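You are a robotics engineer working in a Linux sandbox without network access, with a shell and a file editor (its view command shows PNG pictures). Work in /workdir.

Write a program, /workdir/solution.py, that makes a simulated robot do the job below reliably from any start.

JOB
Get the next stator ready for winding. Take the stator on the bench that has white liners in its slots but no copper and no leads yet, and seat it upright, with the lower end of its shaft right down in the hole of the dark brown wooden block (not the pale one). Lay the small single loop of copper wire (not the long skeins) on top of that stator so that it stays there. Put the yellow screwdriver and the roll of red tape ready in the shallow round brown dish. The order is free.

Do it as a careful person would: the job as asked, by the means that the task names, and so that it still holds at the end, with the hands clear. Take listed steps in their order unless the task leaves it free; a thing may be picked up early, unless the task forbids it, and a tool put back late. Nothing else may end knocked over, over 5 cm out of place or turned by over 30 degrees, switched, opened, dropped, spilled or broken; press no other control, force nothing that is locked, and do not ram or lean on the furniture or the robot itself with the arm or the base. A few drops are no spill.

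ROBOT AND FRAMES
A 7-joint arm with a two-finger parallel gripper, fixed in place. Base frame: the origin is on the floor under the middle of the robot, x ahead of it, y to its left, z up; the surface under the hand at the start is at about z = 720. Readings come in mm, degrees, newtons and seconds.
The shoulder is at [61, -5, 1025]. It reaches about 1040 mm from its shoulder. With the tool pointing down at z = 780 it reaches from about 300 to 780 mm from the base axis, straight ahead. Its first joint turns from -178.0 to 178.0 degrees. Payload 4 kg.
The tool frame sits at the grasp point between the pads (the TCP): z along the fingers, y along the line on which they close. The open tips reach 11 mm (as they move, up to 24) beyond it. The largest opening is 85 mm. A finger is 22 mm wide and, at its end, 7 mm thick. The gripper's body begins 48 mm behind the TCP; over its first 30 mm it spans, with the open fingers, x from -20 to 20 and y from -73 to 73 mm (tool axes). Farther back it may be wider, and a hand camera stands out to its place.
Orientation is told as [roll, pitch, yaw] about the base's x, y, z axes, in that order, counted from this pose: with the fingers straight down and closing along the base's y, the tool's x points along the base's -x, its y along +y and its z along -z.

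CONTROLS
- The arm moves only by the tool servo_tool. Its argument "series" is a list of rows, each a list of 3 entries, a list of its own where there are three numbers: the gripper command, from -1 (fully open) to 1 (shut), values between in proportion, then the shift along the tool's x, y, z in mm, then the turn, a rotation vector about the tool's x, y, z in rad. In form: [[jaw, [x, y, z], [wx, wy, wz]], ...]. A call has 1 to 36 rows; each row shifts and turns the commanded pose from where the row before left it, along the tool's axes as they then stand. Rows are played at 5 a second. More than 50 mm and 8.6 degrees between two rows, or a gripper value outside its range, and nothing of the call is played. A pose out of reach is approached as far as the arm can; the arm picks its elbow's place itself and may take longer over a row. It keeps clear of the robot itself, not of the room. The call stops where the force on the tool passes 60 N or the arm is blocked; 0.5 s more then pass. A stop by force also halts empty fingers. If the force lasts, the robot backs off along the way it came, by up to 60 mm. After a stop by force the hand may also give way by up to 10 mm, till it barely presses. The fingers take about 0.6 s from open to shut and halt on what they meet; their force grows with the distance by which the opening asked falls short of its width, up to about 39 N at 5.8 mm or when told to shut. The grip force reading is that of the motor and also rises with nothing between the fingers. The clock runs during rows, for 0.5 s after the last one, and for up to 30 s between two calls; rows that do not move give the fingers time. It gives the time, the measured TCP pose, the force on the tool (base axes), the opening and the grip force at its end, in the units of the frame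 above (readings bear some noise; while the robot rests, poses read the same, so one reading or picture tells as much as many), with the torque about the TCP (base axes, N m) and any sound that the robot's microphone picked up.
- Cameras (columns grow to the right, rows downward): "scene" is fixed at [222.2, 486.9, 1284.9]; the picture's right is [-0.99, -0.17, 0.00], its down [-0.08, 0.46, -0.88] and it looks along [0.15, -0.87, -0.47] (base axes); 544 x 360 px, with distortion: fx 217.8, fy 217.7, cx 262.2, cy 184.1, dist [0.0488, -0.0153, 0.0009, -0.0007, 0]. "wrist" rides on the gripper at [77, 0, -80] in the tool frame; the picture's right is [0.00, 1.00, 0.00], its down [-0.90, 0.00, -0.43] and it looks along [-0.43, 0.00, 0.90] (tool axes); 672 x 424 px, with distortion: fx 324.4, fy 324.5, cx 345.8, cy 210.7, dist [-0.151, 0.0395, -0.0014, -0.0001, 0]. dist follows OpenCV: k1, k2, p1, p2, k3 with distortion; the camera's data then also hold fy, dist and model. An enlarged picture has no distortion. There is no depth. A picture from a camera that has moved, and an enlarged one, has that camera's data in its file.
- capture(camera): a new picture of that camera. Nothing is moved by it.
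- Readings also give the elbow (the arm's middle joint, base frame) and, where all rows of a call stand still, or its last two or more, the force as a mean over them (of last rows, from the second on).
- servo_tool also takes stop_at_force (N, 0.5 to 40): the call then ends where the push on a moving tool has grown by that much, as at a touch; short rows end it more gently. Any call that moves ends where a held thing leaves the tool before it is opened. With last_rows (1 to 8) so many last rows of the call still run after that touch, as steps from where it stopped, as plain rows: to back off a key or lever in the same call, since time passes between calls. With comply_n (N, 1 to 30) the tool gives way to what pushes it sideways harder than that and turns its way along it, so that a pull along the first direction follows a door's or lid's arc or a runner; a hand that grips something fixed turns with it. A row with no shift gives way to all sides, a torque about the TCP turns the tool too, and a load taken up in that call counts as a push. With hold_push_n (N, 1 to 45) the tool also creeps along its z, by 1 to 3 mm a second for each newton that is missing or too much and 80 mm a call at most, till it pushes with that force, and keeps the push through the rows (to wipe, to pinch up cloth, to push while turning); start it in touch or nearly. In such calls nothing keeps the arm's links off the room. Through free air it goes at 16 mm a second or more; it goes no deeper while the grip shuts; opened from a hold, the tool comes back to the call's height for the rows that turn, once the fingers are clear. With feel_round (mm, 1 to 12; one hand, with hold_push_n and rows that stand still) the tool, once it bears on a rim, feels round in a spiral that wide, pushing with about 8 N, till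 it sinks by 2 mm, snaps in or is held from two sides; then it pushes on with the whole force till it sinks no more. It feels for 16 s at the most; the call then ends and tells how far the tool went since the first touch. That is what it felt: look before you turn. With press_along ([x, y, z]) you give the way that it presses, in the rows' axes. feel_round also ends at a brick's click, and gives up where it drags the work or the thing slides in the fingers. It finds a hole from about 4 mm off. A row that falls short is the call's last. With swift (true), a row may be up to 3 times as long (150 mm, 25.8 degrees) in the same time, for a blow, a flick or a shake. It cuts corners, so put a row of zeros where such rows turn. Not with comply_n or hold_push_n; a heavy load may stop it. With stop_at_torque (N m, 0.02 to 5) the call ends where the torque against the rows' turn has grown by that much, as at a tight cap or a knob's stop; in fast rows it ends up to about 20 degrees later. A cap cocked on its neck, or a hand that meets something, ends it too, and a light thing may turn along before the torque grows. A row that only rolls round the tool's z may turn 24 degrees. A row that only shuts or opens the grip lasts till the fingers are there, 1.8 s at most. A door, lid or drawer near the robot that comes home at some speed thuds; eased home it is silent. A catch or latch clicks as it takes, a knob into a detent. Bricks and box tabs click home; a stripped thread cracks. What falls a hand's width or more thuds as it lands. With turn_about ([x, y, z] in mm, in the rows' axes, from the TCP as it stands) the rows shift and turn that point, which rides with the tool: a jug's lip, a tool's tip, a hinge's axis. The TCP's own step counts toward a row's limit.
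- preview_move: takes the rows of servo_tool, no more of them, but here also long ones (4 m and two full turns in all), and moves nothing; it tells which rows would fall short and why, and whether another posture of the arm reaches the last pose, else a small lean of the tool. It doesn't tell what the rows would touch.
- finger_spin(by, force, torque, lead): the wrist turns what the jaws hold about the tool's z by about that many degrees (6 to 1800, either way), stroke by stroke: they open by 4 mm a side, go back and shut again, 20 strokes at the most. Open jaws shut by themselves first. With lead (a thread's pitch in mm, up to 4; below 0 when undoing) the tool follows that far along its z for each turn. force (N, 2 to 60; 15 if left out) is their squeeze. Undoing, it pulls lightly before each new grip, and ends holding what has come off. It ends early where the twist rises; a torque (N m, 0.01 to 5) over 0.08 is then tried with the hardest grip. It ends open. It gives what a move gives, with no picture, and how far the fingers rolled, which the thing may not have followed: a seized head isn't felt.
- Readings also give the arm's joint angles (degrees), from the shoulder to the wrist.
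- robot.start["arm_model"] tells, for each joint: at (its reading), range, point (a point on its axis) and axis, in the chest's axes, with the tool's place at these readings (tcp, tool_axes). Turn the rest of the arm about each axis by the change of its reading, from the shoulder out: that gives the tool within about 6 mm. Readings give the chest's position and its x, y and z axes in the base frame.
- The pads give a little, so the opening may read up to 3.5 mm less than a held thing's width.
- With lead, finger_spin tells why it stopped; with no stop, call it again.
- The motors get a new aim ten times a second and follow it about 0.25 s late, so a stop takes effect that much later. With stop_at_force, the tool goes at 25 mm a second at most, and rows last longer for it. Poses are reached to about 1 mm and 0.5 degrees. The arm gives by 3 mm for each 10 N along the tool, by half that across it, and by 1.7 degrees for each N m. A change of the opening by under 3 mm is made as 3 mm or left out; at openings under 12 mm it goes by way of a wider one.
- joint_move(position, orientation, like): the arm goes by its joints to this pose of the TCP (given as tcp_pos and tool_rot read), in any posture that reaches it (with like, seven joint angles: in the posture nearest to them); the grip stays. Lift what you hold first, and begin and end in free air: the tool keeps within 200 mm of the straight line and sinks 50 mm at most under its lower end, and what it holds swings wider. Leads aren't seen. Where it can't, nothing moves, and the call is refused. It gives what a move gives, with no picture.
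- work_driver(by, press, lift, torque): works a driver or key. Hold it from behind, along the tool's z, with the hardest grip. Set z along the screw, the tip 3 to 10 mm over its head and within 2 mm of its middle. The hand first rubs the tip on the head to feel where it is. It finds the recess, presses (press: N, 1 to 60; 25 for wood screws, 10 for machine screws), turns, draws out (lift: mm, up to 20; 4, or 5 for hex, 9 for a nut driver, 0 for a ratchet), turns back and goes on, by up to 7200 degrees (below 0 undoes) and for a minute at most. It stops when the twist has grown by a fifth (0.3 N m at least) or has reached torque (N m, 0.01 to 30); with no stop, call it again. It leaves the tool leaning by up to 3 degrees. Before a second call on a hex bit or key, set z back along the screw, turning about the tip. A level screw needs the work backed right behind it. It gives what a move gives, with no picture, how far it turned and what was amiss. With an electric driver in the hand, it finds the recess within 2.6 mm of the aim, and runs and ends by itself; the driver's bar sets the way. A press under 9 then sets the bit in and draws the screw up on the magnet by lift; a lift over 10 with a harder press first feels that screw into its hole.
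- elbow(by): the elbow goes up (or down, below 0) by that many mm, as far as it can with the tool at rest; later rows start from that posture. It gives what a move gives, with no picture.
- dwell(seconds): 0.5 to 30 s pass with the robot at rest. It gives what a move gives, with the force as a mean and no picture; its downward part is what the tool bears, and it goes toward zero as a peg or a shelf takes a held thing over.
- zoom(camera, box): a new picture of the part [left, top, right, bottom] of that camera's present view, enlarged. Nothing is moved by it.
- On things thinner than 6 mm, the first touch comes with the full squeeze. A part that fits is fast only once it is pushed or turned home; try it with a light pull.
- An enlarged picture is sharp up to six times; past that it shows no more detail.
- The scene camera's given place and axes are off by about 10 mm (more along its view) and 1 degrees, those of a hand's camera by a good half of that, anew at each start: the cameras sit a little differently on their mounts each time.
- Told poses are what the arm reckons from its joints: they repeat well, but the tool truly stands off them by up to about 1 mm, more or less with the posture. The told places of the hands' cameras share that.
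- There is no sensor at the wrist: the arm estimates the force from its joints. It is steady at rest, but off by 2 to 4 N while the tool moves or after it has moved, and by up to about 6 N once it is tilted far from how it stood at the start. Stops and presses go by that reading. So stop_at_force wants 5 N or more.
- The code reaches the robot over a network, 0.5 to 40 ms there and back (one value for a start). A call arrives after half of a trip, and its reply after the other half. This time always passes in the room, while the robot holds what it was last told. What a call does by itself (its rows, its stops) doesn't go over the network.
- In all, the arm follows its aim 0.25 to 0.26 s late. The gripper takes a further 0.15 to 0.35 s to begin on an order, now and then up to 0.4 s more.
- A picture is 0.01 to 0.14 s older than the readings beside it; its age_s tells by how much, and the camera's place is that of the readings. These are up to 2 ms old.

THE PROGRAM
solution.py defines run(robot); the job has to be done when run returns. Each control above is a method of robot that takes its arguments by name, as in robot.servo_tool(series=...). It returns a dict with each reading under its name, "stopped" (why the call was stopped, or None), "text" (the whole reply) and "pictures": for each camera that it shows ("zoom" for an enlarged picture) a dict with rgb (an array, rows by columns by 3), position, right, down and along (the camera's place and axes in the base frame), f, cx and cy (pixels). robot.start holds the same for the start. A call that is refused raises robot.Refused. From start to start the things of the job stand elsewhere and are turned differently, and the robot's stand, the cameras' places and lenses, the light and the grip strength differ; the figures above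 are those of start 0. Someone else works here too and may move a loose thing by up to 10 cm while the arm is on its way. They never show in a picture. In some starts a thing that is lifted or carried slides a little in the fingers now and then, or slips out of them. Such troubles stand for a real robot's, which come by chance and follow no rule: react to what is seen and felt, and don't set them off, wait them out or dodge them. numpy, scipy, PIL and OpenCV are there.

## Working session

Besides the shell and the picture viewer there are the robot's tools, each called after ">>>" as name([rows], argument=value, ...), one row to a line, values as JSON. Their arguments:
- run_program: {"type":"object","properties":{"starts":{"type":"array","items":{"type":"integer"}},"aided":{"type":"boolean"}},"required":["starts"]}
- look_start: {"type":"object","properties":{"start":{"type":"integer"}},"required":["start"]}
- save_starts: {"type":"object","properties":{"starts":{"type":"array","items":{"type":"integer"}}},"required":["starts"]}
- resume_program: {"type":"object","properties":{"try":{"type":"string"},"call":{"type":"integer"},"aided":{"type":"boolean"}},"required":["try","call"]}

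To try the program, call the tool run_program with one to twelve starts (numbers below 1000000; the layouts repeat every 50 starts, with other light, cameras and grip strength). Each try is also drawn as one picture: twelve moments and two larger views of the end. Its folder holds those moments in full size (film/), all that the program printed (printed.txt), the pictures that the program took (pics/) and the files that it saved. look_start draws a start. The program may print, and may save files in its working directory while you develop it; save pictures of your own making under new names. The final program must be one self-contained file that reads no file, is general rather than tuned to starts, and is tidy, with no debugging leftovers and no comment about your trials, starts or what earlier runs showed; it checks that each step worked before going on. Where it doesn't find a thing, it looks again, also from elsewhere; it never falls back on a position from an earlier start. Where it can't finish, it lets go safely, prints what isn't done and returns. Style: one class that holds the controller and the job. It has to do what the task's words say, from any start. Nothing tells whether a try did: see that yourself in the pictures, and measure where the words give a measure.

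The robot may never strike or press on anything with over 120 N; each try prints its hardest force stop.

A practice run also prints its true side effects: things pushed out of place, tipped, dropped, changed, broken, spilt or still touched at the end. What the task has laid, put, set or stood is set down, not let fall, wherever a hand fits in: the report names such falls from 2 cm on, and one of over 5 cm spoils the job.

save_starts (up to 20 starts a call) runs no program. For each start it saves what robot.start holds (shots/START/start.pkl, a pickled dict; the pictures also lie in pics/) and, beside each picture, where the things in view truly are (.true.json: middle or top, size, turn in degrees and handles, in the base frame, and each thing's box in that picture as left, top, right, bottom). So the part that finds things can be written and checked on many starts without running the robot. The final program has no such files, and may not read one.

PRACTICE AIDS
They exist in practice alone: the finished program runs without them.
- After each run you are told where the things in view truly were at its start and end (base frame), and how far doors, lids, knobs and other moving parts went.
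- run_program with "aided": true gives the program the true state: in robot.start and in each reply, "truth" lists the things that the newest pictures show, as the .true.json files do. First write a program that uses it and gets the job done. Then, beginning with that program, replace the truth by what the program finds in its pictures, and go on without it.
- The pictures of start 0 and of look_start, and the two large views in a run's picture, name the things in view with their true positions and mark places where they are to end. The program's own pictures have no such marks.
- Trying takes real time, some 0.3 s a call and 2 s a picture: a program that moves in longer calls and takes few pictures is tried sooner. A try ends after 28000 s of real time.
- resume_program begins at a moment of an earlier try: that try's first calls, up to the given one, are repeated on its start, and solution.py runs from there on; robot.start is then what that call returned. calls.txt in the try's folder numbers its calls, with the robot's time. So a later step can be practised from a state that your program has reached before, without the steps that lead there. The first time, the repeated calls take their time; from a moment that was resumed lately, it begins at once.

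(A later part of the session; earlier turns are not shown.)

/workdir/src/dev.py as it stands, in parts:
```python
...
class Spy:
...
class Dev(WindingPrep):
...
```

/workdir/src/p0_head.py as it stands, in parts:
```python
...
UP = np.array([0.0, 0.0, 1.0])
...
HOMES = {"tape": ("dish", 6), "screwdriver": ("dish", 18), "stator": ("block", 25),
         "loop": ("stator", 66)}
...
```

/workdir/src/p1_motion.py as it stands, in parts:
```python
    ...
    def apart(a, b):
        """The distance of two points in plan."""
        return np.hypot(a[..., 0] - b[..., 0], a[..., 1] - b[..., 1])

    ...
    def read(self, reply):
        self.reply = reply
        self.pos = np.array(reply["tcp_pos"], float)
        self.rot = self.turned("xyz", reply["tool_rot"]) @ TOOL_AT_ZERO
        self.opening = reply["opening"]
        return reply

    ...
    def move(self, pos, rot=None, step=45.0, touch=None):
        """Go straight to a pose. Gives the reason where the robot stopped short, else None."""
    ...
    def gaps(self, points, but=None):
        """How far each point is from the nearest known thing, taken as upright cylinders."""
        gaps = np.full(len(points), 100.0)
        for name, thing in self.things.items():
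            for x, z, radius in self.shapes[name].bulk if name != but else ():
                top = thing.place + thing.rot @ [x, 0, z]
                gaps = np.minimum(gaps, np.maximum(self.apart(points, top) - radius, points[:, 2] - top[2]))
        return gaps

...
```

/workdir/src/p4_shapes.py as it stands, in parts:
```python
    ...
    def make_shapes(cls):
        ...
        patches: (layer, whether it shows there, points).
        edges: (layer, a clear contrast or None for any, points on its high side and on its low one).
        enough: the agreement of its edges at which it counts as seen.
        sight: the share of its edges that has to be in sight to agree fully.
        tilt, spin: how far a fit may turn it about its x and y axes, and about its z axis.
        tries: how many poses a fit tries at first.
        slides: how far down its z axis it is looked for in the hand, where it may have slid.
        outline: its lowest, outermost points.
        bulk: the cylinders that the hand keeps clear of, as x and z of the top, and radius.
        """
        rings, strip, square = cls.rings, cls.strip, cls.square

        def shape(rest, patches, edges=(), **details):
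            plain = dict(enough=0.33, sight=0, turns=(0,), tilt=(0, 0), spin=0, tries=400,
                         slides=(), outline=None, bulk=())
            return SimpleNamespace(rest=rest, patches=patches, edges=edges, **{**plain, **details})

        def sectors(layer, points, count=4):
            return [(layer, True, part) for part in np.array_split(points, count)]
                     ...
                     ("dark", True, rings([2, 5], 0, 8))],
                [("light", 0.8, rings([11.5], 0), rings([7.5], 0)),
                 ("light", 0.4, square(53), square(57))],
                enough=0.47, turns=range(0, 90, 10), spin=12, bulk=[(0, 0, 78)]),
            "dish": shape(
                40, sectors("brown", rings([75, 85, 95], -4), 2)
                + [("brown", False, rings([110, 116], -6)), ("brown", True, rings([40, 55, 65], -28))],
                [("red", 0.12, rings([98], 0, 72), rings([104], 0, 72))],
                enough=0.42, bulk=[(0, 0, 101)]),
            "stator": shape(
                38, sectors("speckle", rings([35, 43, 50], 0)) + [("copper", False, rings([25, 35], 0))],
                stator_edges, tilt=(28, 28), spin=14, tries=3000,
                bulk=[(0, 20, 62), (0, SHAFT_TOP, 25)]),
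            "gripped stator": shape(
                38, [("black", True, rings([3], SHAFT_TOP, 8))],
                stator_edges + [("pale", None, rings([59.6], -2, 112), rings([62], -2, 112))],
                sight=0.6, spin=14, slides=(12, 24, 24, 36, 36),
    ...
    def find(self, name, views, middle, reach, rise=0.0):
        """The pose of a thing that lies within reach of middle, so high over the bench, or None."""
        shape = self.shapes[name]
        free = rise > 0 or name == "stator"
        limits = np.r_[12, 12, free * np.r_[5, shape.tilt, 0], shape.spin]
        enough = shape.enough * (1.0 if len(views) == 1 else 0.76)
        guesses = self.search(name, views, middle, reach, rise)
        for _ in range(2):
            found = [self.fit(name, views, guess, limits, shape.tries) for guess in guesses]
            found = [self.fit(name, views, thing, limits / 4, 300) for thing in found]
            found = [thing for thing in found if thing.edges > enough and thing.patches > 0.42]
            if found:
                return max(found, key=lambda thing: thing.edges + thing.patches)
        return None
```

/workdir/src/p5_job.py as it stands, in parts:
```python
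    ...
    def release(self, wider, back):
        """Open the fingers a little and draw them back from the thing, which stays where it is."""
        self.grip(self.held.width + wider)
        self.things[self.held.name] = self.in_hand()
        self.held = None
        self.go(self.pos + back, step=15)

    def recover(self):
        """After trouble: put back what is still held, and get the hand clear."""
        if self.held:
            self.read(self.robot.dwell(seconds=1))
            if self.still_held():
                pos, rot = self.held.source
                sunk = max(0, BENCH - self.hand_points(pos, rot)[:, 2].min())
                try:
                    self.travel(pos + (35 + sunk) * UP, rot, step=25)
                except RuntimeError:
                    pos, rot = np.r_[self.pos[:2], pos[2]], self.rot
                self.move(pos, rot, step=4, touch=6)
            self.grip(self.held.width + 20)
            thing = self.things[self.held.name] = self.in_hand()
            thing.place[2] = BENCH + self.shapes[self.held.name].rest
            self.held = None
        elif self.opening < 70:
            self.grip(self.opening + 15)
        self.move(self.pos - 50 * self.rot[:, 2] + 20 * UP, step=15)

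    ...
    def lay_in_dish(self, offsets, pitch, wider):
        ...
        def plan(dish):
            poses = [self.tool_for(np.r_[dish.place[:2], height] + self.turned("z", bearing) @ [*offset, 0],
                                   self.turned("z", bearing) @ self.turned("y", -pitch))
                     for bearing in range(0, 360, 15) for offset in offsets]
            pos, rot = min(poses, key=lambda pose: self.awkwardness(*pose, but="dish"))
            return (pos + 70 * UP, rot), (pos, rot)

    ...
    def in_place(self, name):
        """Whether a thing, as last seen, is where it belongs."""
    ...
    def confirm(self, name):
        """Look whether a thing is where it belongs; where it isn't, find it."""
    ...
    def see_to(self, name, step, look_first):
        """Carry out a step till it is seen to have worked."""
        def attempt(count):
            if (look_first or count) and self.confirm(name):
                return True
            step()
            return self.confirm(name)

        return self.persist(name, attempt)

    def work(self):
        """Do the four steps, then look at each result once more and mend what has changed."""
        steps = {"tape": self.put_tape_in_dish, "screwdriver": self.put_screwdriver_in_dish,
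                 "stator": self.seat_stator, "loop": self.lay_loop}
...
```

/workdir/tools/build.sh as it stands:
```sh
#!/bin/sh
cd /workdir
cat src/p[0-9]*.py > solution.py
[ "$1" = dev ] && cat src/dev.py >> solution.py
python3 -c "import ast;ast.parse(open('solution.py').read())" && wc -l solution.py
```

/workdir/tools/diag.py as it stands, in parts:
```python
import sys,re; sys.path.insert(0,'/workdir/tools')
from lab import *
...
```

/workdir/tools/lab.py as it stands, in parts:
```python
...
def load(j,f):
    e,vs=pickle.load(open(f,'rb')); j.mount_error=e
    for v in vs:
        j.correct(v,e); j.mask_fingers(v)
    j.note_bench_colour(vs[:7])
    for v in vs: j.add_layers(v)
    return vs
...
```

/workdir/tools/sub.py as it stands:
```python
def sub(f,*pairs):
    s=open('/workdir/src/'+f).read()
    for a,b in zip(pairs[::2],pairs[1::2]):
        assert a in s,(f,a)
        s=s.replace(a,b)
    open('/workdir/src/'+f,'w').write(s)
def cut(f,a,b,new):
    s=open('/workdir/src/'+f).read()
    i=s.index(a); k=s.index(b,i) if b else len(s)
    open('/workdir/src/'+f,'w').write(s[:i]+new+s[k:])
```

>>> run_program(starts=[72,73,74,75,76,77])

```text
start 72: the program ran to its end; ended at 234 s after 119 calls; force stops 0; side effects: none; picture: runs/026_start72/film.png
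truly, at the start (base frame, mm): taped screwdriver middle [706.0, -168.0, 729.0], turned 21.0 degrees; ceiling fan cover middle [356.0, -317.0, 740.0], turned -109.0 degrees; insulating tape middle [628.0, -466.0, 729.0], turned -114.0 degrees; lined stator middle [909.0, 33.0, 776.0], turned -81.0 degrees; dark varnishing stand bore top [430.0, 80.0, 744.0], turned -90.0 degrees; small copper coil middle [714.0, -34.0, 723.0]; dark varnishing stand middle [430.0, 80.0, 742.0], turned -90.0 degrees; stator lead middle [827.0, -63.0, 825.0]; stator lead middle [831.0, -36.0, 810.0]; stator lead middle [837.0, -31.0, 808.0]; woven sack middle [757.0, -93.0, 721.0], its own corners [[537.0, 196.0, 721.0], [558.0, -381.0, 722.0], [982.0, -398.0, 721.0], [995.0, 216.0, 721.0]], 100% lying open; half-wound stator middle [820.0, -68.0, 778.0], turned -91.0 degrees; flowered oilcloth middle [761.0, -107.0, 720.0], its own corners [[549.0, 186.0, 720.0], [566.0, -407.0, 720.0], [978.0, -413.0, 720.0], [985.0, 194.0, 720.0]], 100% lying open; stator bearing middle [908.0, 34.0, 773.0], turned to 0.0 degrees (shut 0.0, open 360.0); blue wire spool middle [891.0, 154.0, 766.0], turned -86.0 degrees; pliers handle middle [756.0, -221.0, 730.0], turned to -0.0 degrees (shut 0.0, open 32.0)
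truly, at the end (base frame, mm): taped screwdriver middle [382.0, -317.0, 751.0], turned 25.0 degrees; ceiling fan cover middle [356.0, -317.0, 740.0], turned -109.0 degrees; insulating tape middle [357.0, -272.0, 736.0], turned -131.0 degrees; lined stator middle [431.0, 80.0, 802.0], turned 39.0 degrees; dark varnishing stand bore top [430.0, 80.0, 744.0], turned -90.0 degrees; small copper coil middle [433.0, 83.0, 791.0]; stator bearing middle [431.0, 80.0, 799.0], turned to -0.0 degrees (shut 0.0, open 360.0); dark varnishing stand middle [430.0, 80.0, 742.0], turned -90.0 degrees; tool drawer middle [410.0, -101.0, 586.0], slid to 0.0 (shut 0.0, open 320.0); woven sack middle [757.0, -93.0, 721.0], its own corners [[538.0, 196.0, 721.0], [558.0, -380.0, 722.0], [982.0, -397.0, 721.0], [995.0, 214.0, 721.0]], 100% lying open; flowered oilcloth middle [761.0, -107.0, 720.0], its own corners [[550.0, 185.0, 720.0], [566.0, -407.0, 720.0], [978.0, -412.0, 720.0], [985.0, 192.0, 720.0]], 100% lying open
truly, parts that move: stator bearing turns from 0 (shut) to 360 (open) degrees: 0 at the start, -0.1 to 0 on the way, -0 at the end; pliers handle turns from 0 (shut) to 32 (open) degrees: -0 at the start, -0 to -0 on the way, 0 at the end; tape drawer slides from 0 (shut) to 320 (open) mm: 0 at the start, 0 to 0 on the way, 0 at the end; tool drawer slides from 0 (shut) to 320 (open) mm: 0 at the start, 0 to 0 on the way, 0 at the end
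The job is done.

start 73: the program ran to its end; ended at 226 s after 120 calls; force stops 0; side effects: tape red was dropped, not set down; insulating tape was let fall 7 cm into its place; picture: runs/026_start73/film.png
truly, at the start (base frame, mm): taped screwdriver middle [706.0, -168.0, 729.0], turned 21.0 degrees; ceiling fan cover middle [340.0, -153.0, 740.0], turned -12.0 degrees; insulating tape middle [436.0, -350.0, 729.0], turned -177.0 degrees; lined stator middle [909.0, 33.0, 776.0], turned -81.0 degrees; dark varnishing stand bore top [430.0, 80.0, 744.0], turned -90.0 degrees; small copper coil middle [714.0, -34.0, 723.0]; dark varnishing stand middle [430.0, 80.0, 742.0], turned -90.0 degrees; blue wire spool middle [891.0, 154.0, 766.0], turned -86.0 degrees
truly, at the end (base frame, mm): taped screwdriver middle [317.0, -126.0, 752.0], turned 83.0 degrees; ceiling fan cover middle [340.0, -153.0, 740.0], turned -12.0 degrees; insulating tape middle [352.0, -147.0, 733.0], turned 171.0 degrees; lined stator middle [431.0, 81.0, 802.0], turned 38.0 degrees; small copper coil middle [433.0, 83.0, 795.0]; stator bearing middle [431.0, 81.0, 799.0], turned to 0.1 degrees (shut 0.0, open 360.0); dark varnishing stand middle [430.0, 80.0, 742.0], turned -90.0 degrees; tool drawer middle [410.0, -101.0, 586.0], slid to 0.0 (shut 0.0, open 320.0); woven sack middle [757.0, -93.0, 721.0], its own corners [[539.0, 196.0, 721.0], [558.0, -380.0, 722.0], [982.0, -398.0, 721.0], [995.0, 215.0, 721.0]], 100% lying open; stator lead middle [831.0, -36.0, 810.0]; stator lead middle [837.0, -31.0, 808.0]; flowered oilcloth middle [761.0, -107.0, 720.0], its own corners [[550.0, 185.0, 720.0], [566.0, -407.0, 720.0], [978.0, -413.0, 720.0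], [985.0, 194.0, 720.0]], 100% lying open
truly, parts that move: pliers handle turns from 0 (shut) to 32 (open) degrees: -0 at the start, -0 to -0 on the way, 0 at the end; stator bearing turns from 0 (shut) to 360 (open) degrees: 0 at the start, 0 to 0.1 on the way, 0.1 at the end; tape drawer slides from 0 (shut) to 320 (open) mm: 0 at the start, 0 to 0 on the way, 0 at the end; tool drawer slides from 0 (shut) to 320 (open) mm: 0 at the start, 0 to 0 on the way, 0 at the end
With the tape: stopped in row 7: the held thing left the tool; the commanded pose is now the measured one.
The job is done.

start 74: the program ran to its end; ended at 226 s after 117 calls; force stops 0; side effects: none; picture: runs/026_start74/film.png
truly, at the start (base frame, mm): taped screwdriver middle [706.0, -168.0, 729.0], turned 21.0 degrees; ceiling fan cover middle [320.0, -171.0, 740.0], turned 98.0 degrees; insulating tape middle [391.0, -380.0, 729.0], turned 49.0 degrees; lined stator middle [909.0, 33.0, 776.0], turned -81.0 degrees; dark varnishing stand bore top [430.0, 80.0, 744.0], turned -90.0 degrees; small copper coil middle [714.0, -34.0, 723.0]; dark varnishing stand middle [430.0, 80.0, 742.0], turned -90.0 degrees
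truly, at the end (base frame, mm): taped screwdriver middle [351.0, -172.0, 751.0], turned 32.0 degrees; ceiling fan cover middle [320.0, -171.0, 740.0], turned 98.0 degrees; insulating tape middle [332.0, -127.0, 736.0], turned 52.0 degrees; lined stator middle [430.0, 80.0, 802.0], turned 39.0 degrees; small copper coil middle [432.0, 82.0, 794.0]; stator bearing middle [430.0, 80.0, 799.0], turned to -0.1 degrees (shut 0.0, open 360.0); dark varnishing stand middle [430.0, 80.0, 742.0], turned -90.0 degrees; tool drawer middle [410.0, -101.0, 586.0], slid to 0.0 (shut 0.0, open 320.0); woven sack middle [757.0, -94.0, 721.0], its own corners [[540.0, 195.0, 721.0], [558.0, -381.0, 722.0], [982.0, -397.0, 721.0], [995.0, 214.0, 721.0]], 100% lying open; stator lead middle [827.0, -63.0, 825.0]; stator lead middle [831.0, -36.0, 810.0]; stator lead middle [837.0, -31.0, 808.0]; flowered oilcloth middle [761.0, -107.0, 720.0], its own corners [[550.0, 185.0, 720.0], [566.0, -407.0, 720.0], [978.0, -412.0, 720.0], [985.0, 191.0, 720.0]], 100% lying open
truly, parts that move: pliers handle turns from 0 (shut) to 32 (open) degrees: -0 at the start, -0 to -0 on the way, 0 at the end; stator bearing turns from 0 (shut) to 360 (open) degrees: 0 at the start, -0.1 to 0 on the way, -0.1 at the end; tape drawer slides from 0 (shut) to 320 (open) mm: 0 at the start, 0 to 0 on the way, 0 at the end; tool drawer slides from 0 (shut) to 320 (open) mm: 0 at the start, 0 to 0 on the way, 0 at the end
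The job is done.

start 75: the program ran to its end; ended at 259 s after 139 calls; force stops 0; side effects: none; picture: runs/026_start75/film.png
truly, at the start (base frame, mm): taped screwdriver middle [706.0, -168.0, 729.0], turned 21.0 degrees; ceiling fan cover middle [380.0, -222.0, 740.0], turned -80.0 degrees; insulating tape middle [368.0, -405.0, 729.0], turned 171.0 degrees; lined stator middle [909.0, 33.0, 776.0], turned -81.0 degrees; dark varnishing stand bore top [430.0, 80.0, 744.0], turned -90.0 degrees; small copper coil middle [714.0, -34.0, 723.0]; dark varnishing stand middle [430.0, 80.0, 742.0], turned -90.0 degrees; stator lead middle [837.0, -31.0, 808.0]; blue wire spool middle [891.0, 154.0, 766.0], turned -86.0 degrees
truly, at the end (base frame, mm): taped screwdriver middle [405.0, -239.0, 751.0], turned 1.0 degrees; ceiling fan cover middle [380.0, -222.0, 740.0], turned -80.0 degrees; insulating tape middle [403.0, -182.0, 736.0], turned 170.0 degrees; lined stator middle [430.0, 79.0, 802.0], turned 39.0 degrees; small copper coil middle [433.0, 81.0, 794.0]; stator bearing middle [430.0, 79.0, 799.0], turned to 0.9 degrees (shut 0.0, open 360.0); dark varnishing stand middle [430.0, 80.0, 742.0], turned -90.0 degrees; tool drawer middle [410.0, -101.0, 586.0], slid to 0.0 (shut 0.0, open 320.0); woven sack middle [757.0, -93.0, 721.0], its own corners [[539.0, 196.0, 721.0], [558.0, -380.0, 722.0], [982.0, -397.0, 721.0], [995.0, 215.0, 721.0]], 100% lying open; flowered oilcloth middle [761.0, -107.0, 720.0], its own corners [[550.0, 185.0, 720.0], [566.0, -407.0, 720.0], [978.0, -413.0, 720.0], [985.0, 192.0, 720.0]], 100% lying open
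truly, parts that move: pliers handle turns from 0 (shut) to 32 (open) degrees: -0 at the start, -0 to -0 on the way, 0 at the end; stator bearing turns from 0 (shut) to 360 (open) degrees: 0 at the start, 0 to 0.9 on the way, 0.9 at the end; tool drawer slides from 0 (shut) to 320 (open) mm: 0 at the start, 0 to 0 on the way, 0 at the end; tape drawer slides from 0 (shut) to 320 (open) mm: 0 at the start, 0 to 0 on the way, 0 at the end
The job is done.

start 76: the program ran to its end; ended at 229 s after 119 calls; force stops 0; side effects: none; picture: runs/026_start76/film.png
truly, at the start (base frame, mm): taped screwdriver middle [706.0, -118.0, 729.0], turned 21.0 degrees; ceiling fan cover middle [350.0, -139.0, 740.0], turned 10.0 degrees; insulating tape middle [499.0, -503.0, 729.0], turned 90.0 degrees; lined stator middle [909.0, 83.0, 776.0], turned -81.0 degrees; dark varnishing stand bore top [430.0, 130.0, 744.0], turned -90.0 degrees; small copper coil middle [714.0, 16.0, 723.0]; dark varnishing stand middle [430.0, 130.0, 742.0], turned -90.0 degrees; stator lead middle [827.0, -13.0, 825.0]; stator lead middle [831.0, 14.0, 810.0]; stator lead middle [837.0, 19.0, 808.0]; woven sack middle [757.0, -43.0, 721.0], its own corners [[537.0, 246.0, 721.0], [558.0, -331.0, 722.0], [982.0, -348.0, 721.0], [995.0, 266.0, 721.0]], 100% lying open; flowered oilcloth middle [761.0, -57.0, 720.0], its own corners [[549.0, 236.0, 720.0], [566.0, -357.0, 720.0], [978.0, -363.0, 720.0], [985.0, 244.0, 720.0]], 100% lying open; half-wound stator middle [820.0, -18.0, 778.0], turned -91.0 degrees; pliers handle middle [756.0, -171.0, 730.0], turned to -0.0 degrees (shut 0.0, open 32.0)
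truly, at the end (base frame, mm): taped screwdriver middle [377.0, -144.0, 751.0], turned 29.0 degrees; ceiling fan cover middle [349.0, -140.0, 740.0], turned 10.0 degrees; insulating tape middle [361.0, -96.0, 736.0], turned 91.0 degrees; lined stator middle [431.0, 130.0, 802.0], turned 42.0 degrees; dark varnishing stand bore top [430.0, 130.0, 744.0], turned -90.0 degrees; small copper coil middle [434.0, 135.0, 791.0]; stator bearing middle [431.0, 130.0, 799.0], turned to 0.1 degrees (shut 0.0, open 360.0); dark varnishing stand middle [430.0, 130.0, 742.0], turned -90.0 degrees; tool drawer middle [410.0, -51.0, 586.0], slid to 0.0 (shut 0.0, open 320.0); woven sack middle [757.0, -43.0, 721.0], its own corners [[540.0, 246.0, 721.0], [558.0, -331.0, 722.0], [982.0, -347.0, 721.0], [995.0, 264.0, 721.0]], 100% lying open; stator lead middle [831.0, 14.0, 810.0]; flowered oilcloth middle [761.0, -57.0, 720.0], its own corners [[550.0, 236.0, 720.0], [566.0, -357.0, 720.0], [978.0, -362.0, 720.0], [985.0, 242.0, 720.0]], 100% lying open; stator lead middle [837.0, 19.0, 808.0]
truly, parts that move: pliers handle turns from 0 (shut) to 32 (open) degrees: -0 at the start, -0 to -0 on the way, 0 at the end; stator bearing turns from 0 (shut) to 360 (open) degrees: 0 at the start, 0 to 0.1 on the way, 0.1 at the end; tool drawer slides from 0 (shut) to 320 (open) mm: 0 at the start, 0 to 0 on the way, 0 at the end
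The job is done.

start 77: the program ran to its end; ended at 230 s after 118 calls; force stops 0; side effects: none; picture: runs/026_start77/film.png
truly, at the start (base frame, mm): taped screwdriver middle [706.0, -168.0, 729.0], turned 21.0 degrees; ceiling fan cover middle [334.0, -149.0, 740.0], turned 30.0 degrees; insulating tape middle [318.0, -407.0, 729.0], turned -142.0 degrees; lined stator middle [909.0, 33.0, 776.0], turned -81.0 degrees; dark varnishing stand bore top [430.0, 80.0, 744.0], turned -90.0 degrees; small copper coil middle [714.0, -34.0, 723.0]; dark varnishing stand middle [430.0, 80.0, 742.0], turned -90.0 degrees
truly, at the end (base frame, mm): taped screwdriver middle [361.0, -144.0, 751.0], turned 29.0 degrees; ceiling fan cover middle [334.0, -149.0, 740.0], turned 30.0 degrees; insulating tape middle [346.0, -104.0, 736.0], turned -143.0 degrees; lined stator middle [431.0, 79.0, 802.0], turned 35.0 degrees; dark varnishing stand bore top [430.0, 80.0, 744.0], turned -90.0 degrees; small copper coil middle [433.0, 79.0, 799.0]; stator bearing middle [431.0, 79.0, 799.0], turned to -0.1 degrees (shut 0.0, open 360.0); dark varnishing stand middle [430.0, 80.0, 742.0], turned -90.0 degrees; tool drawer middle [410.0, -101.0, 586.0], slid to 0.0 (shut 0.0, open 320.0); woven sack middle [757.0, -93.0, 721.0], its own corners [[539.0, 196.0, 721.0], [558.0, -380.0, 722.0], [982.0, -398.0, 721.0], [995.0, 215.0, 721.0]], 100% lying open; stator lead middle [827.0, -63.0, 825.0]; stator lead middle [831.0, -36.0, 810.0]; stator lead middle [837.0, -31.0, 808.0]; flowered oilcloth middle [761.0, -107.0, 720.0], its own corners [[550.0, 186.0, 720.0], [566.0, -407.0, 720.0], [978.0, -413.0, 720.0], [985.0, 193.0, 720.0]], 100%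 lying open
truly, parts that move: pliers handle turns from 0 (shut) to 32 (open) degrees: -0 at the start, -0 to -0 on the way, -0 at the end; stator bearing turns from 0 (shut) to 360 (open) degrees: 0 at the start, -0.1 to 0.1 on the way, -0.1 at the end; tool drawer slides from 0 (shut) to 320 (open) mm: 0 at the start, 0 to 0 on the way, 0 at the end
The job is done.
```

```bash
cd /workdir; ls runs/026_start73 runs/026_start73/film; sed -n 14,40p runs/026_start73/calls.txt | cut -c1-200; ls runs/026_start73/pics | head -20; grep -l "left the tool" runs/*/log.txt; grep -h -B3 -A1 "left the tool" runs/0[12]*/log.txt | cut -c1-140 | head -50
```

```text
runs/026_start73:
calls.txt
film
film.png
pics
printed.txt
solution.py

runs/026_start73/film:
00_0s.png
01_16s.png
02_58s.png
03_69s.png
04_86s.png
05_98s.png
06_116s.png
07_129s.png
08_157s.png
09_176s.png
10_206s.png
11_226s.png
14 19.6 s capture
15 22.9 s servo_tool
16 22.9 s capture
17 52.6 s servo_tool
18 55.8 s servo_tool
19 55.9 s capture
20 57.0 s servo_tool
21 58.1 s servo_tool
22 60.4 s servo_tool
23 62.2 s servo_tool
24 63.6 s servo_tool
25 64.5 s servo_tool
26 66.2 s servo_tool
27 67.7 s dwell
28 69.4 s servo_tool
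29 71.1 s servo_tool
30 72.3 s servo_tool
31 73.6 s servo_tool
32 73.6 s capture
33 75.2 s servo_tool
34 77.7 s servo_tool
35 78.6 s servo_tool
36 78.6 s capture
37 80.9 s servo_tool
38 82.0 s servo_tool
39 84.5 s servo_tool
40 86.0 s servo_tool
000_scene.json
000_scene.png
000_wrist.json
000_wrist.png
001_wrist.json
001_wrist.png
004_wrist.json
004_wrist.png
008_wrist.json
008_wrist.png
011_wrist.json
011_wrist.png
014_wrist.json
014_wrist.png
016_wrist.json
016_wrist.png
019_wrist.json
019_wrist.png
023_wrist.json
023_wrist.png
runs/013_start1/log.txt
runs/015_start13/log.txt
runs/019_start26/log.txt
runs/019_start38/log.txt
runs/020_start31/log.txt
  #43 servo t=88 [ 669.2 -183.2  748.2] [   0.   -0. -158.] op 44.0 F [ 1.5 -0.6 -0.9] q [-27  64 -25  60  26  61  25] 
  #44 servo t=90 [ 669.3 -183.2  748.4] [   0.   -0. -158.] op 18.5 F [ 1.5 -0.5 -0.7] q [-27  64 -25  60  26  61  25] 
  #45 servo t=92 [ 668.9 -183.6  778.4] [   0.   -0. -158.] op 18.5 F [ 0.   0.  -2.8] q [-27  62 -25  59  25  64  25] 
  #46 servo t=93 [ 669.3 -183.3  814.6] [   0.   -0. -158.] op 0.0 F [ 0.   0.4 -0.7] q [-27  59 -26  58  24  68  26] stopped in row 2: the 
With the screwdriver: stopped in row 2: the held thing left the tool; the commanded pose is now the measured one.
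  #47 dwell t=94 [ 669.3 -183.3  814.5] [   0.   -0. -158.] op 0.0 F [-0.1  0.4 -0.8] q [-27  59 -26  57  24  68  26] 
--
  #38 servo t=84 [ 671.3 -131.2  788.5] [   0.    0. -158.] op 44.4 F [0.2 0.3 2.2] q [-29  64 -42  62  41  67  11] 
  #39 servo t=86 [ 671.8 -131.2  747.8] [   0.   -0. -158.] op 44.4 F [ 0.1 -1.2  0.7] q [-28  67 -40  63  42  64  10] 
  #40 servo t=88 [ 672.2 -131.7  747.8] [   0.   -0. -158.] op 18.4 F [ 1.1 -1.8  0.8] q [-29  67 -40  62  42  64  10] 
  #41 servo t=89 [ 672.5 -131.7  777.9] [   0.   -0. -158.] op 0.0 F [-0.1  0.6 -1.4] q [-29  65 -42  62  42  67  11] stopped in row 4: the 
With the screwdriver: stopped in row 4: the held thing left the tool; the commanded pose is now the measured one.
  #42 dwell t=91 [ 672.5 -131.7  777.9] [   0.   -0. -158.] op 0.0 F [-0.1  0.5 -1.3] q [-29  65 -42  62  42  67  11] 
--
  #57 servo t=114 [ 680.8 -149.6  747.3] [   0.    0. -161.] op 18.4 F [ 0.5 -0.3  0.7] q [-29  68 -40  59  41  65  11] 
  #58 servo t=115 [ 680.8 -149.5  778.5] [   0.    0. -161.] op 18.4 F [-0.3  0.5 -0.5] q [-29  66 -40  58  39  68  12] 
  #59 servo t=116 [ 680.6 -149.8  801.9] [   0.    0. -161.] op 18.4 F [ 0.1  0.4 -0.2] q [-29  64 -42  57  40  71  12] 
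  #60 servo t=118 [ 554.9 -118.8  813. ] [  3.  -1. 146.] op 0.0 F [ 1.1 -0.5  0.2] q [-30  47 -30  89  30  54 -46] stopped in row 9: the he
With the screwdriver: stopped in row 9: the held thing left the tool; the commanded pose is now the measured one.
  #61 dwell t=120 [ 554.9 -118.8  813. ] [  3.  -1. 146.] op 0.0 F [1.3 0.  0.4] q [-30  47 -30  89  30  54 -46] 
--
  #96 LOOK 19 squeeze_loop
HOLD loop [ 2.3 -1.6 28.7] moved [ 5.4 -1.6  6.1] turned [ 1.9 19.8  2.3] e0.41 p0.76
  #97 servo t=180 [708.1  15.7 825.5] [-0. -8.  3.] op 31.5 F [ 1.4  0.3 -0.9] q [-26  73 -77  66  74  79 145] 
  #98 servo t=182 [464.1 114.8 935. ] [  0.  -8. -27.] op 35.2 F [-0.1 -0.4 -0.2] q [-28  48 -86 106  58  78  81] stopped in row 8: the held
With the loop: stopped in row 8: the held thing left the tool; the commanded pose is now the measured one.
  #99 dwell t=183 [464.4 115.2 935. ] [  0.  -8. -27.] op 35.2 F [ 0.4 -0.1 -0.6] q [-28  48 -86 106  58  78  81] 
--
NOTE stator (array([430.9, 130.6, 785.1]), 'yaw 13 tilt 0.3 p0.73 e0.60')
  #102 servo t=205 [426.6 132.4 902.1] [  0.  -8. -27.] op 33.9 F [ 0.7 -0.1 -0.1] q [-24  42 -77 114  56  66  75] 
  #103 servo t=206 [426.5 132.1 888.8] [  0.  -8. -27.] op 33.9 F [ 3.1  0.1 -1.7] q [-23  43 -76 115  57  64  74] 
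  #104 servo t=211 [427.2 132.6 827.2] [  0.  -8. -28.] op 33.9 F [ 1.   0.7 -0.7] q [-19  49 -68 119  67  58  66] stopped in row 22: the he
LOWER 0.7
--
  #42 servo t=74 [ 669.2 -182.9  788.5] [   0.    4. -158.] op 44.0 F [-0.4  1.1  0.8] q [-31  60 -30  64  27  59  24] 
  #43 servo t=77 [ 671.9 -182.6  748.4] [   0.    4. -158.] op 44.0 F [-0.4  1.3 -0.1] q [-31  64 -30  64  29  55  23] 
  #44 servo t=78 [ 672.  -182.5  748.7] [   0.    4. -158.] op 18.4 F [-0.4  1.2  0.1] q [-31  64 -30  64  29  55  23] 
  #45 servo t=81 [ 671.4 -182.   779.2] [   0.    4. -158.] op 0.0 F [ 0.  -0.2 -2.3] q [-31  61 -30  64  28  58  23] stopped in row 4: the 
With the screwdriver: stopped in row 4: the held thing left the tool; the commanded pose is now the measured one.
  #46 dwell t=83 [ 671.3 -182.1  779.1] [   0.    4. -158.] op 0.0 F [-0.1 -0.3 -2.4] q [-31  61 -30  64  28  58  23] 
```

View /workdir/runs/026_start73/film.png

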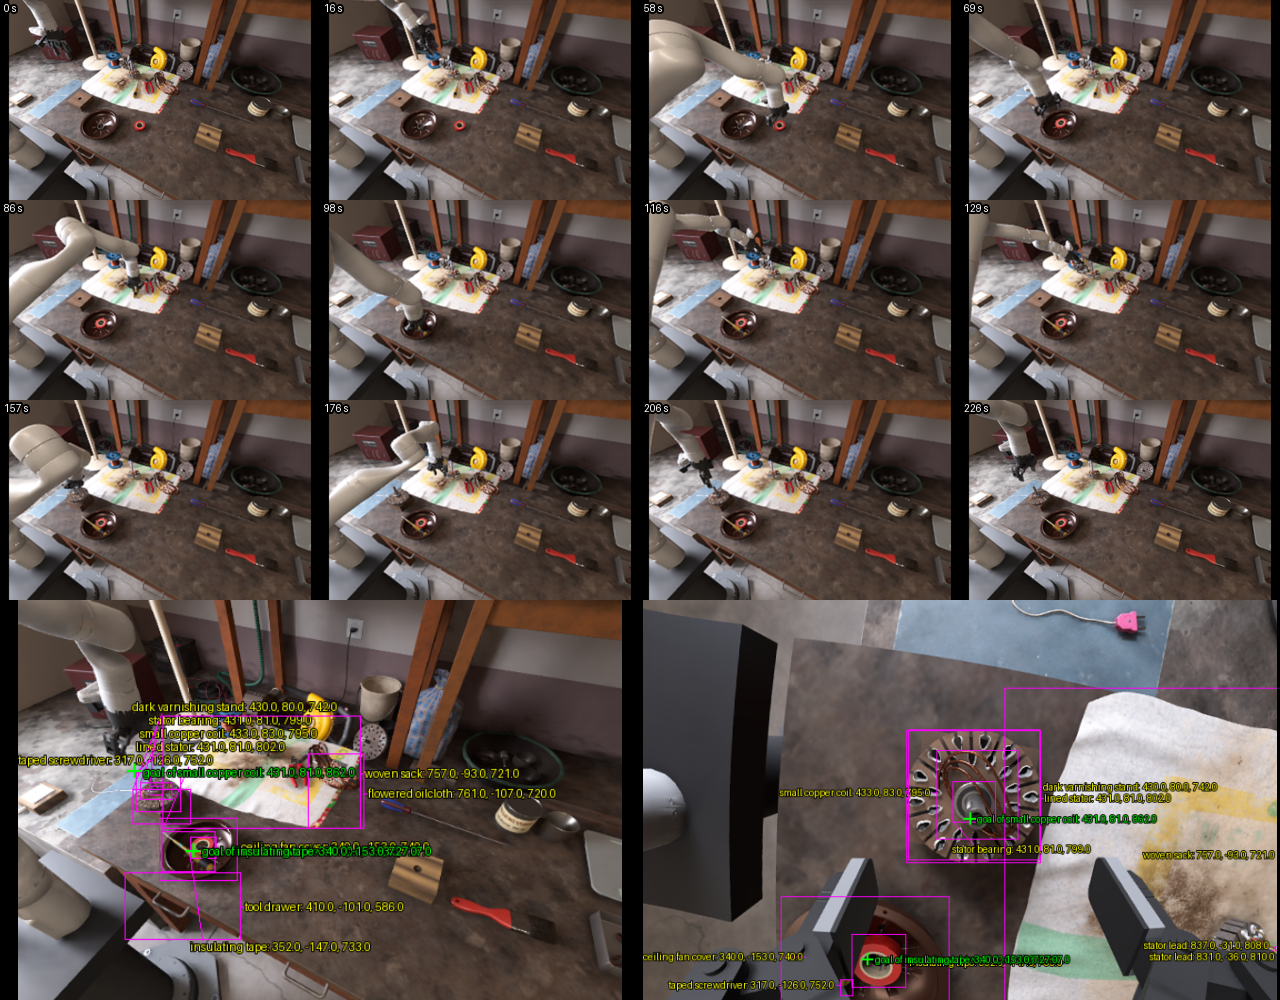

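```bash
cd /workdir; python3 - <<'E'
import sys; sys.path.insert(0,'/workdir/tools')
from sub import *
sub('p0_head.py','''        self.held = None
''','''        self.fallen = set()
        self.held = None
''')
sub('p1_motion.py','''            for x, z, radius in self.shapes[name].bulk if name != but else ():
                top = thing.place + thing.rot @ [x, 0, z]
                gaps = np.minimum(gaps, np.maximum(self.apart(points, top) - radius, points[:, 2] - top[2]))
''','''            shape = self.shapes[name]
            for x, z, radius in shape.bulk if name != but else ():
                top = thing.place + thing.rot @ [x, 0, z]
                out = self.apart(points, top)
                gaps = np.minimum(gaps, np.max([out - radius, shape.hollow - out, points[:, 2] - top[2]], 0))
''')
sub('p4_shapes.py','slides=(), outline=None, bulk=())','slides=(), outline=None, bulk=(), hollow=-np.inf)',
'enough=0.42, bulk=[(0, 0, 101)]),','enough=0.42, bulk=[(0, 0, 101)], hollow=84),',
'''as x and z of the top, and radius.
''','''as x and z of the top, and radius.
        hollow: the radius of the free room inside it.
''')
sub('p5_job.py','''                self.move(pos, rot, step=4, touch=6)
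''','''                self.move(pos, rot, step=4, touch=6)
            else:
                self.fallen.add(self.held.name)
''','''        """Carry out a step till it is seen to have worked."""
        def attempt(count):
            if (look_first or count) and self.confirm(name):
                return True
            step()
            return self.confirm(name)
''','''        """Carry out a step till it is seen to have worked.

        What has only fallen into the dish is taken up again and set down where it should lie.
        """
        def attempt(count):
            there = self.confirm(name) if look_first or count else self.in_place(name)
            if there and not (name in self.fallen and HOMES[name][0] == "dish"):
                return True
            self.fallen.discard(name)
            step()
            return self.confirm(name)
''','return (pos + 70 * UP, rot), (pos, rot)','return (pos + 56 * UP, rot), (pos, rot)')
E
cat > src/resume.py <<'E'

def run(robot):
    sp=Spy(robot); now=sp.start
    sp.start=pickle.load(open('/workdir/shots/%s/start.pkl'%RESUME_START,'rb'))
    j=Dev(sp); j.read(now); j.fallen=set(RESUME_FALLEN)
    try: j.work()
    except Exception: traceback.print_exc(file=sys.stdout)
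    finally: pickle.dump((j.mount_error,j.saved),open('views.pkl','wb'))
E
tools/build.sh dev; cat src/resume.py >> solution.py; echo "RESUME_START=73; RESUME_FALLEN=['tape']" >> solution.py
```

```text
1097 solution.py
```

>>> save_starts(starts=[73,74])

```text
shots/73: start.pkl, pics/000_scene.true.json, pics/000_wrist.true.json
shots/74: start.pkl, pics/000_scene.true.json, pics/000_wrist.true.json
```

>>> resume_program(try="026_start73", call=30, aided=true)

```text
start 73: the program ran to its end; ended at 313 s after 122 calls; force stops 0; side effects: none; picture: runs/028_start73/film.png
truly, at the start (base frame, mm): taped screwdriver middle [706.0, -168.0, 729.0], turned 21.0 degrees; ceiling fan cover middle [340.0, -153.0, 740.0], turned -12.0 degrees; insulating tape middle [436.0, -350.0, 729.0], turned -177.0 degrees; lined stator middle [909.0, 33.0, 776.0], turned -81.0 degrees; dark varnishing stand bore top [430.0, 80.0, 744.0], turned -90.0 degrees; small copper coil middle [714.0, -34.0, 723.0]; dark varnishing stand middle [430.0, 80.0, 742.0], turned -90.0 degrees; blue wire spool middle [891.0, 154.0, 766.0], turned -86.0 degrees
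truly, at the end (base frame, mm): taped screwdriver middle [309.0, -152.0, 752.0], turned -152.0 degrees; ceiling fan cover middle [340.0, -153.0, 740.0], turned -12.0 degrees; insulating tape middle [327.0, -202.0, 738.0], turned 174.0 degrees; lined stator middle [431.0, 80.0, 802.0], turned 39.0 degrees; small copper coil middle [435.0, 80.0, 794.0]; stator bearing middle [431.0, 80.0, 799.0], turned to -0.1 degrees (shut 0.0, open 360.0); dark varnishing stand middle [430.0, 80.0, 742.0], turned -90.0 degrees; tool drawer middle [410.0, -101.0, 586.0], slid to 0.0 (shut 0.0, open 320.0); woven sack middle [757.0, -94.0, 721.0], its own corners [[540.0, 195.0, 721.0], [558.0, -380.0, 722.0], [982.0, -398.0, 721.0], [995.0, 215.0, 721.0]], 100% lying open; stator lead middle [831.0, -36.0, 810.0]; stator lead middle [837.0, -31.0, 808.0]; flowered oilcloth middle [761.0, -107.0, 720.0], its own corners [[550.0, 185.0, 720.0], [566.0, -407.0, 720.0], [978.0, -413.0, 720.0], [985.0, 193.0, 720.0]], 100% lying open
truly, parts that move: pliers handle turns from 0 (shut) to 32 (open) degrees: -0 at the start, -0 to -0 on the way, 0 at the end; stator bearing turns from 0 (shut) to 360 (open) degrees: 0 at the start, -0.1 to 0 on the way, -0.1 at the end; tape drawer slides from 0 (shut) to 320 (open) mm: 0 at the start, 0 to 0 on the way, 0 at the end; tool drawer slides from 0 (shut) to 320 (open) mm: 0 at the start, 0 to 0 on the way, 0 at the end
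The job is done.
```

```bash
cd /workdir; sed -n '/^CAL/,/CONFIRM screwdriver/p' runs/028_start73/log.txt | grep -v "truth thi\|truth stator\|truth wov\|truth flow" | sed 's/ q \[.*\]//' | cut -c1-130; sed -n 48,62p runs/026_start74/calls.txt | tr '\n' ';'; tools/build.sh dev; cat src/resume.py >> solution.py; echo "RESUME_START=74; RESUME_FALLEN=['screwdriver']" >> solution.py
```

```text
CAL [-6.2  1.  -1.4  0.3  0.4  0. ] [41.4  1.7  0.9] [('spool', array([885., 150., 812.]), 0.87), ('wound stator', array([817.5, -
  #18 servo t=122 [697.5  84.1 953.1] [   0.    6. -110.] op 84.8 F [-1.6 -3.1 -1.2] 
  #19 servo t=125 [ 349.3 -146.   816. ] [   0.    0. -106.] op 84.8 F [ 0.4 -0.4 -1.9] 
  #20 servo t=126 [ 351.5 -146.8  814.3] [   0.    0. -106.] op 84.8 F [-0.3 -1.  -1.7] 
  #21 LOOK 7 hover
NOTE tape (array([ 350.2, -145.5,  745.7]), 'yaw 0 tilt 10.6 p0.91 e0.80')
  #22 servo t=128 [ 351.5 -146.9  814.4] [   0.    0. -106.] op 84.8 F [-0.5 -1.  -1.7] 
  #23 servo t=129 [ 349.5 -145.   791.8] [  -0.   -0. -105.] op 84.8 F [-0.2 -1.  -1.3] 
  #24 servo t=131 [ 350.8 -146.1  751.1] [   0.    0. -105.] op 84.8 F [-1.5 -2.2 -2.4] 
  #25 servo t=133 [ 350.9 -146.   751. ] [   0.   -0. -105.] op 61.6 F [ 0.8 -3.1 -2.9] 
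  #26 servo t=134 [ 350.5 -145.8  781.1] [   0.   -0. -105.] op 61.6 F [-3.9 -2.  -2. ] 
  #27 servo t=135 [ 350.5 -146.   805.1] [   0.   -0. -105.] op 61.6 F [-1.  -0.3 -5. ] 
  #28 servo t=136 [ 353.2 -106.6  806.4] [   0.   -0. -105.] op 61.6 F [-2.3 -2.7 -2.1] 
      truth insulating tape [354.0, -108.0, 789.0] 171.0 0
  #29 LOOK 8 hover
HOLD tape [-0.   1.4  4.5] moved [-0.4  1.4 -0.8] turned [0.5 0.9 1.8] e0.74
NOTE dish (array([ 339.4, -155. ,  760. ]), 'yaw 0 tilt 0.0 p0.61 e0.75')
  #30 servo t=140 [ 326.  -201.3  774.3] [   1.   -1. -103.] op 61.6 F [-1.1 -2.1 -1.2] 
  #31 servo t=143 [ 326.3 -199.5  755.5] [   1.   -1. -103.] op 61.6 F [ 0.6  0.6 -0.6] stopped in row 9: the force on the tool ch
LOWER 6.1
  #32 servo t=144 [ 325.8 -200.9  755.4] [   0.   -1. -103.] op 72.4 F [-1.5 -1.4 -2.7] 
  #33 servo t=145 [ 326.  -199.9  815. ] [   0.   -1. -103.] op 72.4 F [ 1.3 -1.3 -2.7] 
  #34 servo t=147 [ 326.  -199.9  815. ] [   0.   -1. -103.] op 85.3 F [ 1.4 -1.1 -2.8] 
  #35 servo t=148 [ 338.5 -161.1  929.1] [   0.   15. -100.] op 85.3 F [-0.6 -2.6 -1.6] 
      truth insulating tape [327.0, -202.0, 738.0] 174.0 9
  #36 LOOK 9 overlook
NOTE dish (array([ 338.9, -154.1,  760. ]), 'yaw 0 tilt 0.0 p0.74 e0.78')
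NOTE tape (array([ 326.5, -199.6,  751.2]), 'yaw -1 tilt 19.8 p0.91 e0.80')
CONFIRM tape True 
  #37 servo t=150 [ 338.5 -161.1  929.1] [   0.   15. -100.] op 85.3 F [-0.8 -2.6 -1.4] 
  #38 servo t=152 [ 668.  -183.1  813.3] [  -0.    4. -158.] op 85.3 F [ 0.1 -1.  -2.4] 
  #39 servo t=153 [ 665.9 -185.   814. ] [  -0.    4. -158.] op 85.3 F [ 1.3 -1.6 -1.1] 
  #40 LOOK 10 hover
NOTE screwdriver (array([ 672.7, -183.2,  730. ]), 'yaw 22 tilt 0.0 p0.75 e0.51')
  #41 servo t=156 [ 665.6 -185.4  814.8] [  -0.    4. -158.] op 44.0 F [ 0.6  1.  -2.1] 
  #42 servo t=157 [ 668.9 -184.4  788.5] [  -0.    4. -158.] op 44.0 F [-1.7 -3.4 -0.2] 
  #43 servo t=159 [ 671.3 -183.5  748.2] [   0.    4. -158.] op 44.0 F [-1.3  0.4 -1. ] 
  #44 servo t=161 [ 671.2 -183.6  748.4] [   0.    4. -158.] op 18.3 F [-1.3  0.5 -0.9] 
  #45 servo t=162 [ 671.6 -183.9  778.4] [   0.    4. -158.] op 18.3 F [-0.6 -1.6 -3.3] 
  #46 servo t=163 [ 671.2 -183.5  814.6] [   0.    4. -158.] op 18.3 F [-1.4  1.  -0.4] 
  #47 servo t=169 [ 344.  -130.1  822.5] [ 0. 12. 30.] op 18.1 F [ 0.  -2.  -2.4] 
      truth taped screwdriver [312.0, -149.0, 809.0] -150.0 42
  #48 LOOK 11 hover
HOLD screwdriver [ 2.9 -1.2 16.3] moved [ 2.7 -1.2 -2.2] turned [-0.1 -7.1  0. ] e0.42
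NOTE dish (array([ 339.2, -153.6,  760. ]), 'yaw 0 tilt 0.0 p0.67 e0.71')
  #49 servo t=172 [ 347.3 -127.6  786.7] [ 0. 19. 30.] op 18.1 F [-0.2 -0.2 -0.6] 
  #50 servo t=174 [ 346.  -126.5  768.1] [ 0. 19. 30.] op 17.6 F [-1.6  0.4 -2.3] stopped in row 9: the force on the tool changed 
LOWER 5.7
  #51 servo t=175 [ 346.7 -126.   767.8] [ 0. 19. 30.] op 32.1 F [-0.9 -0.7 -1.4] 
  #52 servo t=177 [ 346.7 -125.6  828.6] [ 0. 19. 30.] op 32.1 F [-0.8 -2.6 -3.3] 
  #53 servo t=178 [ 346.7 -125.6  828.5] [ 0. 19. 30.] op 85.3 F [-0.9 -2.5 -3.5] 
  #54 servo t=180 [ 342.8 -150.1  928.5] [-0. 16. 40.] op 85.3 F [-0.8 -1.5 -1.4] 
      truth taped screwdriver [309.0, -152.0, 752.0] -152.0 10
  #55 LOOK 12 overlook
NOTE dish (array([ 339., -154.,  760.]), 'yaw 0 tilt 0.0 p0.69 e0.81')
NOTE screwdriver (array([ 339.5, -136.9,  742.5]), 'yaw -151 tilt 14.8 p0.71 e0.49')
CONFIRM screwdriver True 
48 100.9 s servo_tool;49 102.6 s servo_tool;50 103.9 s servo_tool;51 103.9 s capture;52 106.8 s servo_tool;53 110.2 s servo_tool;54 111.2 s servo_tool;55 111.2 s capture;56 113.9 s servo_tool;57 116.7 s servo_tool;58 116.7 s capture;59 119.0 s servo_tool;60 120.5 s servo_tool;61 123.0 s servo_tool;62 124.5 s servo_tool;1097 solution.py
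```

>>> resume_program(try="026_start74", call=58, aided=true)

```text
start 74: the program ran to its end; ended at 315 s after 100 calls; force stops 0; side effects: none; picture: runs/029_start74/film.png
truly, at the start (base frame, mm): taped screwdriver middle [706.0, -168.0, 729.0], turned 21.0 degrees; ceiling fan cover middle [320.0, -171.0, 740.0], turned 98.0 degrees; insulating tape middle [391.0, -380.0, 729.0], turned 49.0 degrees; lined stator middle [909.0, 33.0, 776.0], turned -81.0 degrees; dark varnishing stand bore top [430.0, 80.0, 744.0], turned -90.0 degrees; small copper coil middle [714.0, -34.0, 723.0]; dark varnishing stand middle [430.0, 80.0, 742.0], turned -90.0 degrees
truly, at the end (base frame, mm): taped screwdriver middle [350.0, -172.0, 751.0], turned 31.0 degrees; ceiling fan cover middle [320.0, -171.0, 740.0], turned 98.0 degrees; insulating tape middle [332.0, -127.0, 736.0], turned 52.0 degrees; lined stator middle [430.0, 79.0, 802.0], turned 37.0 degrees; small copper coil middle [432.0, 79.0, 794.0]; stator bearing middle [430.0, 79.0, 799.0], turned to -0.3 degrees (shut 0.0, open 360.0); dark varnishing stand middle [430.0, 80.0, 742.0], turned -90.0 degrees; tool drawer middle [410.0, -101.0, 586.0], slid to 0.0 (shut 0.0, open 320.0); woven sack middle [757.0, -94.0, 721.0], its own corners [[540.0, 195.0, 721.0], [558.0, -380.0, 722.0], [982.0, -397.0, 721.0], [995.0, 215.0, 721.0]], 100% lying open; stator lead middle [827.0, -63.0, 825.0]; stator lead middle [831.0, -36.0, 810.0]; flowered oilcloth middle [761.0, -107.0, 720.0], its own corners [[550.0, 185.0, 720.0], [566.0, -407.0, 720.0], [978.0, -413.0, 720.0], [985.0, 193.0, 720.0]], 100% lying open; stator lead middle [837.0, -31.0, 808.0]
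truly, parts that move: pliers handle turns from 0 (shut) to 32 (open) degrees: -0 at the start, -0 to -0 on the way, 0 at the end; stator bearing turns from 0 (shut) to 360 (open) degrees: 0 at the start, -0.3 to 0 on the way, -0.3 at the end; tape drawer slides from 0 (shut) to 320 (open) mm: 0 at the start, 0 to 0 on the way, 0 at the end; tool drawer slides from 0 (shut) to 320 (open) mm: 0 at the start, 0 to 0 on the way, 0 at the end
The job is done.
```

```bash
cd /workdir; tools/sm 029 | cut -c1-400; tools/build.sh; awk 'length>110{print FNR": "length}' solution.py
```

```text
== 029_start74
H screwdriver m [-1.1 0.5 0.7] t [2 0.1 -0.5] e0.35;L 1.3;H stator m [6.8 0.9 28.1] t [-0.2 28.6 0.7] e0.50;H stator m [1.8 -2.1 1.9] t [0 1.7 0.6] e0.58;H stator m [-0.1 0.2 -0.3] t [-0.2 -0.1 -0.1] e0.46;L 2.5;H loop m [2.2 -0.5 -1.6] t [-1.4 0.8 -0.7] e0.62;H loop m [0 -0.2 -1.1] t [-0 2 0.2] e0.58;L -0.2;H below e0.59 p0.44;C loop True [14.7 17.4 27 3.1 11 26.5];C loop True [10.7 15.4 26.1 1.5
1037 solution.py
```

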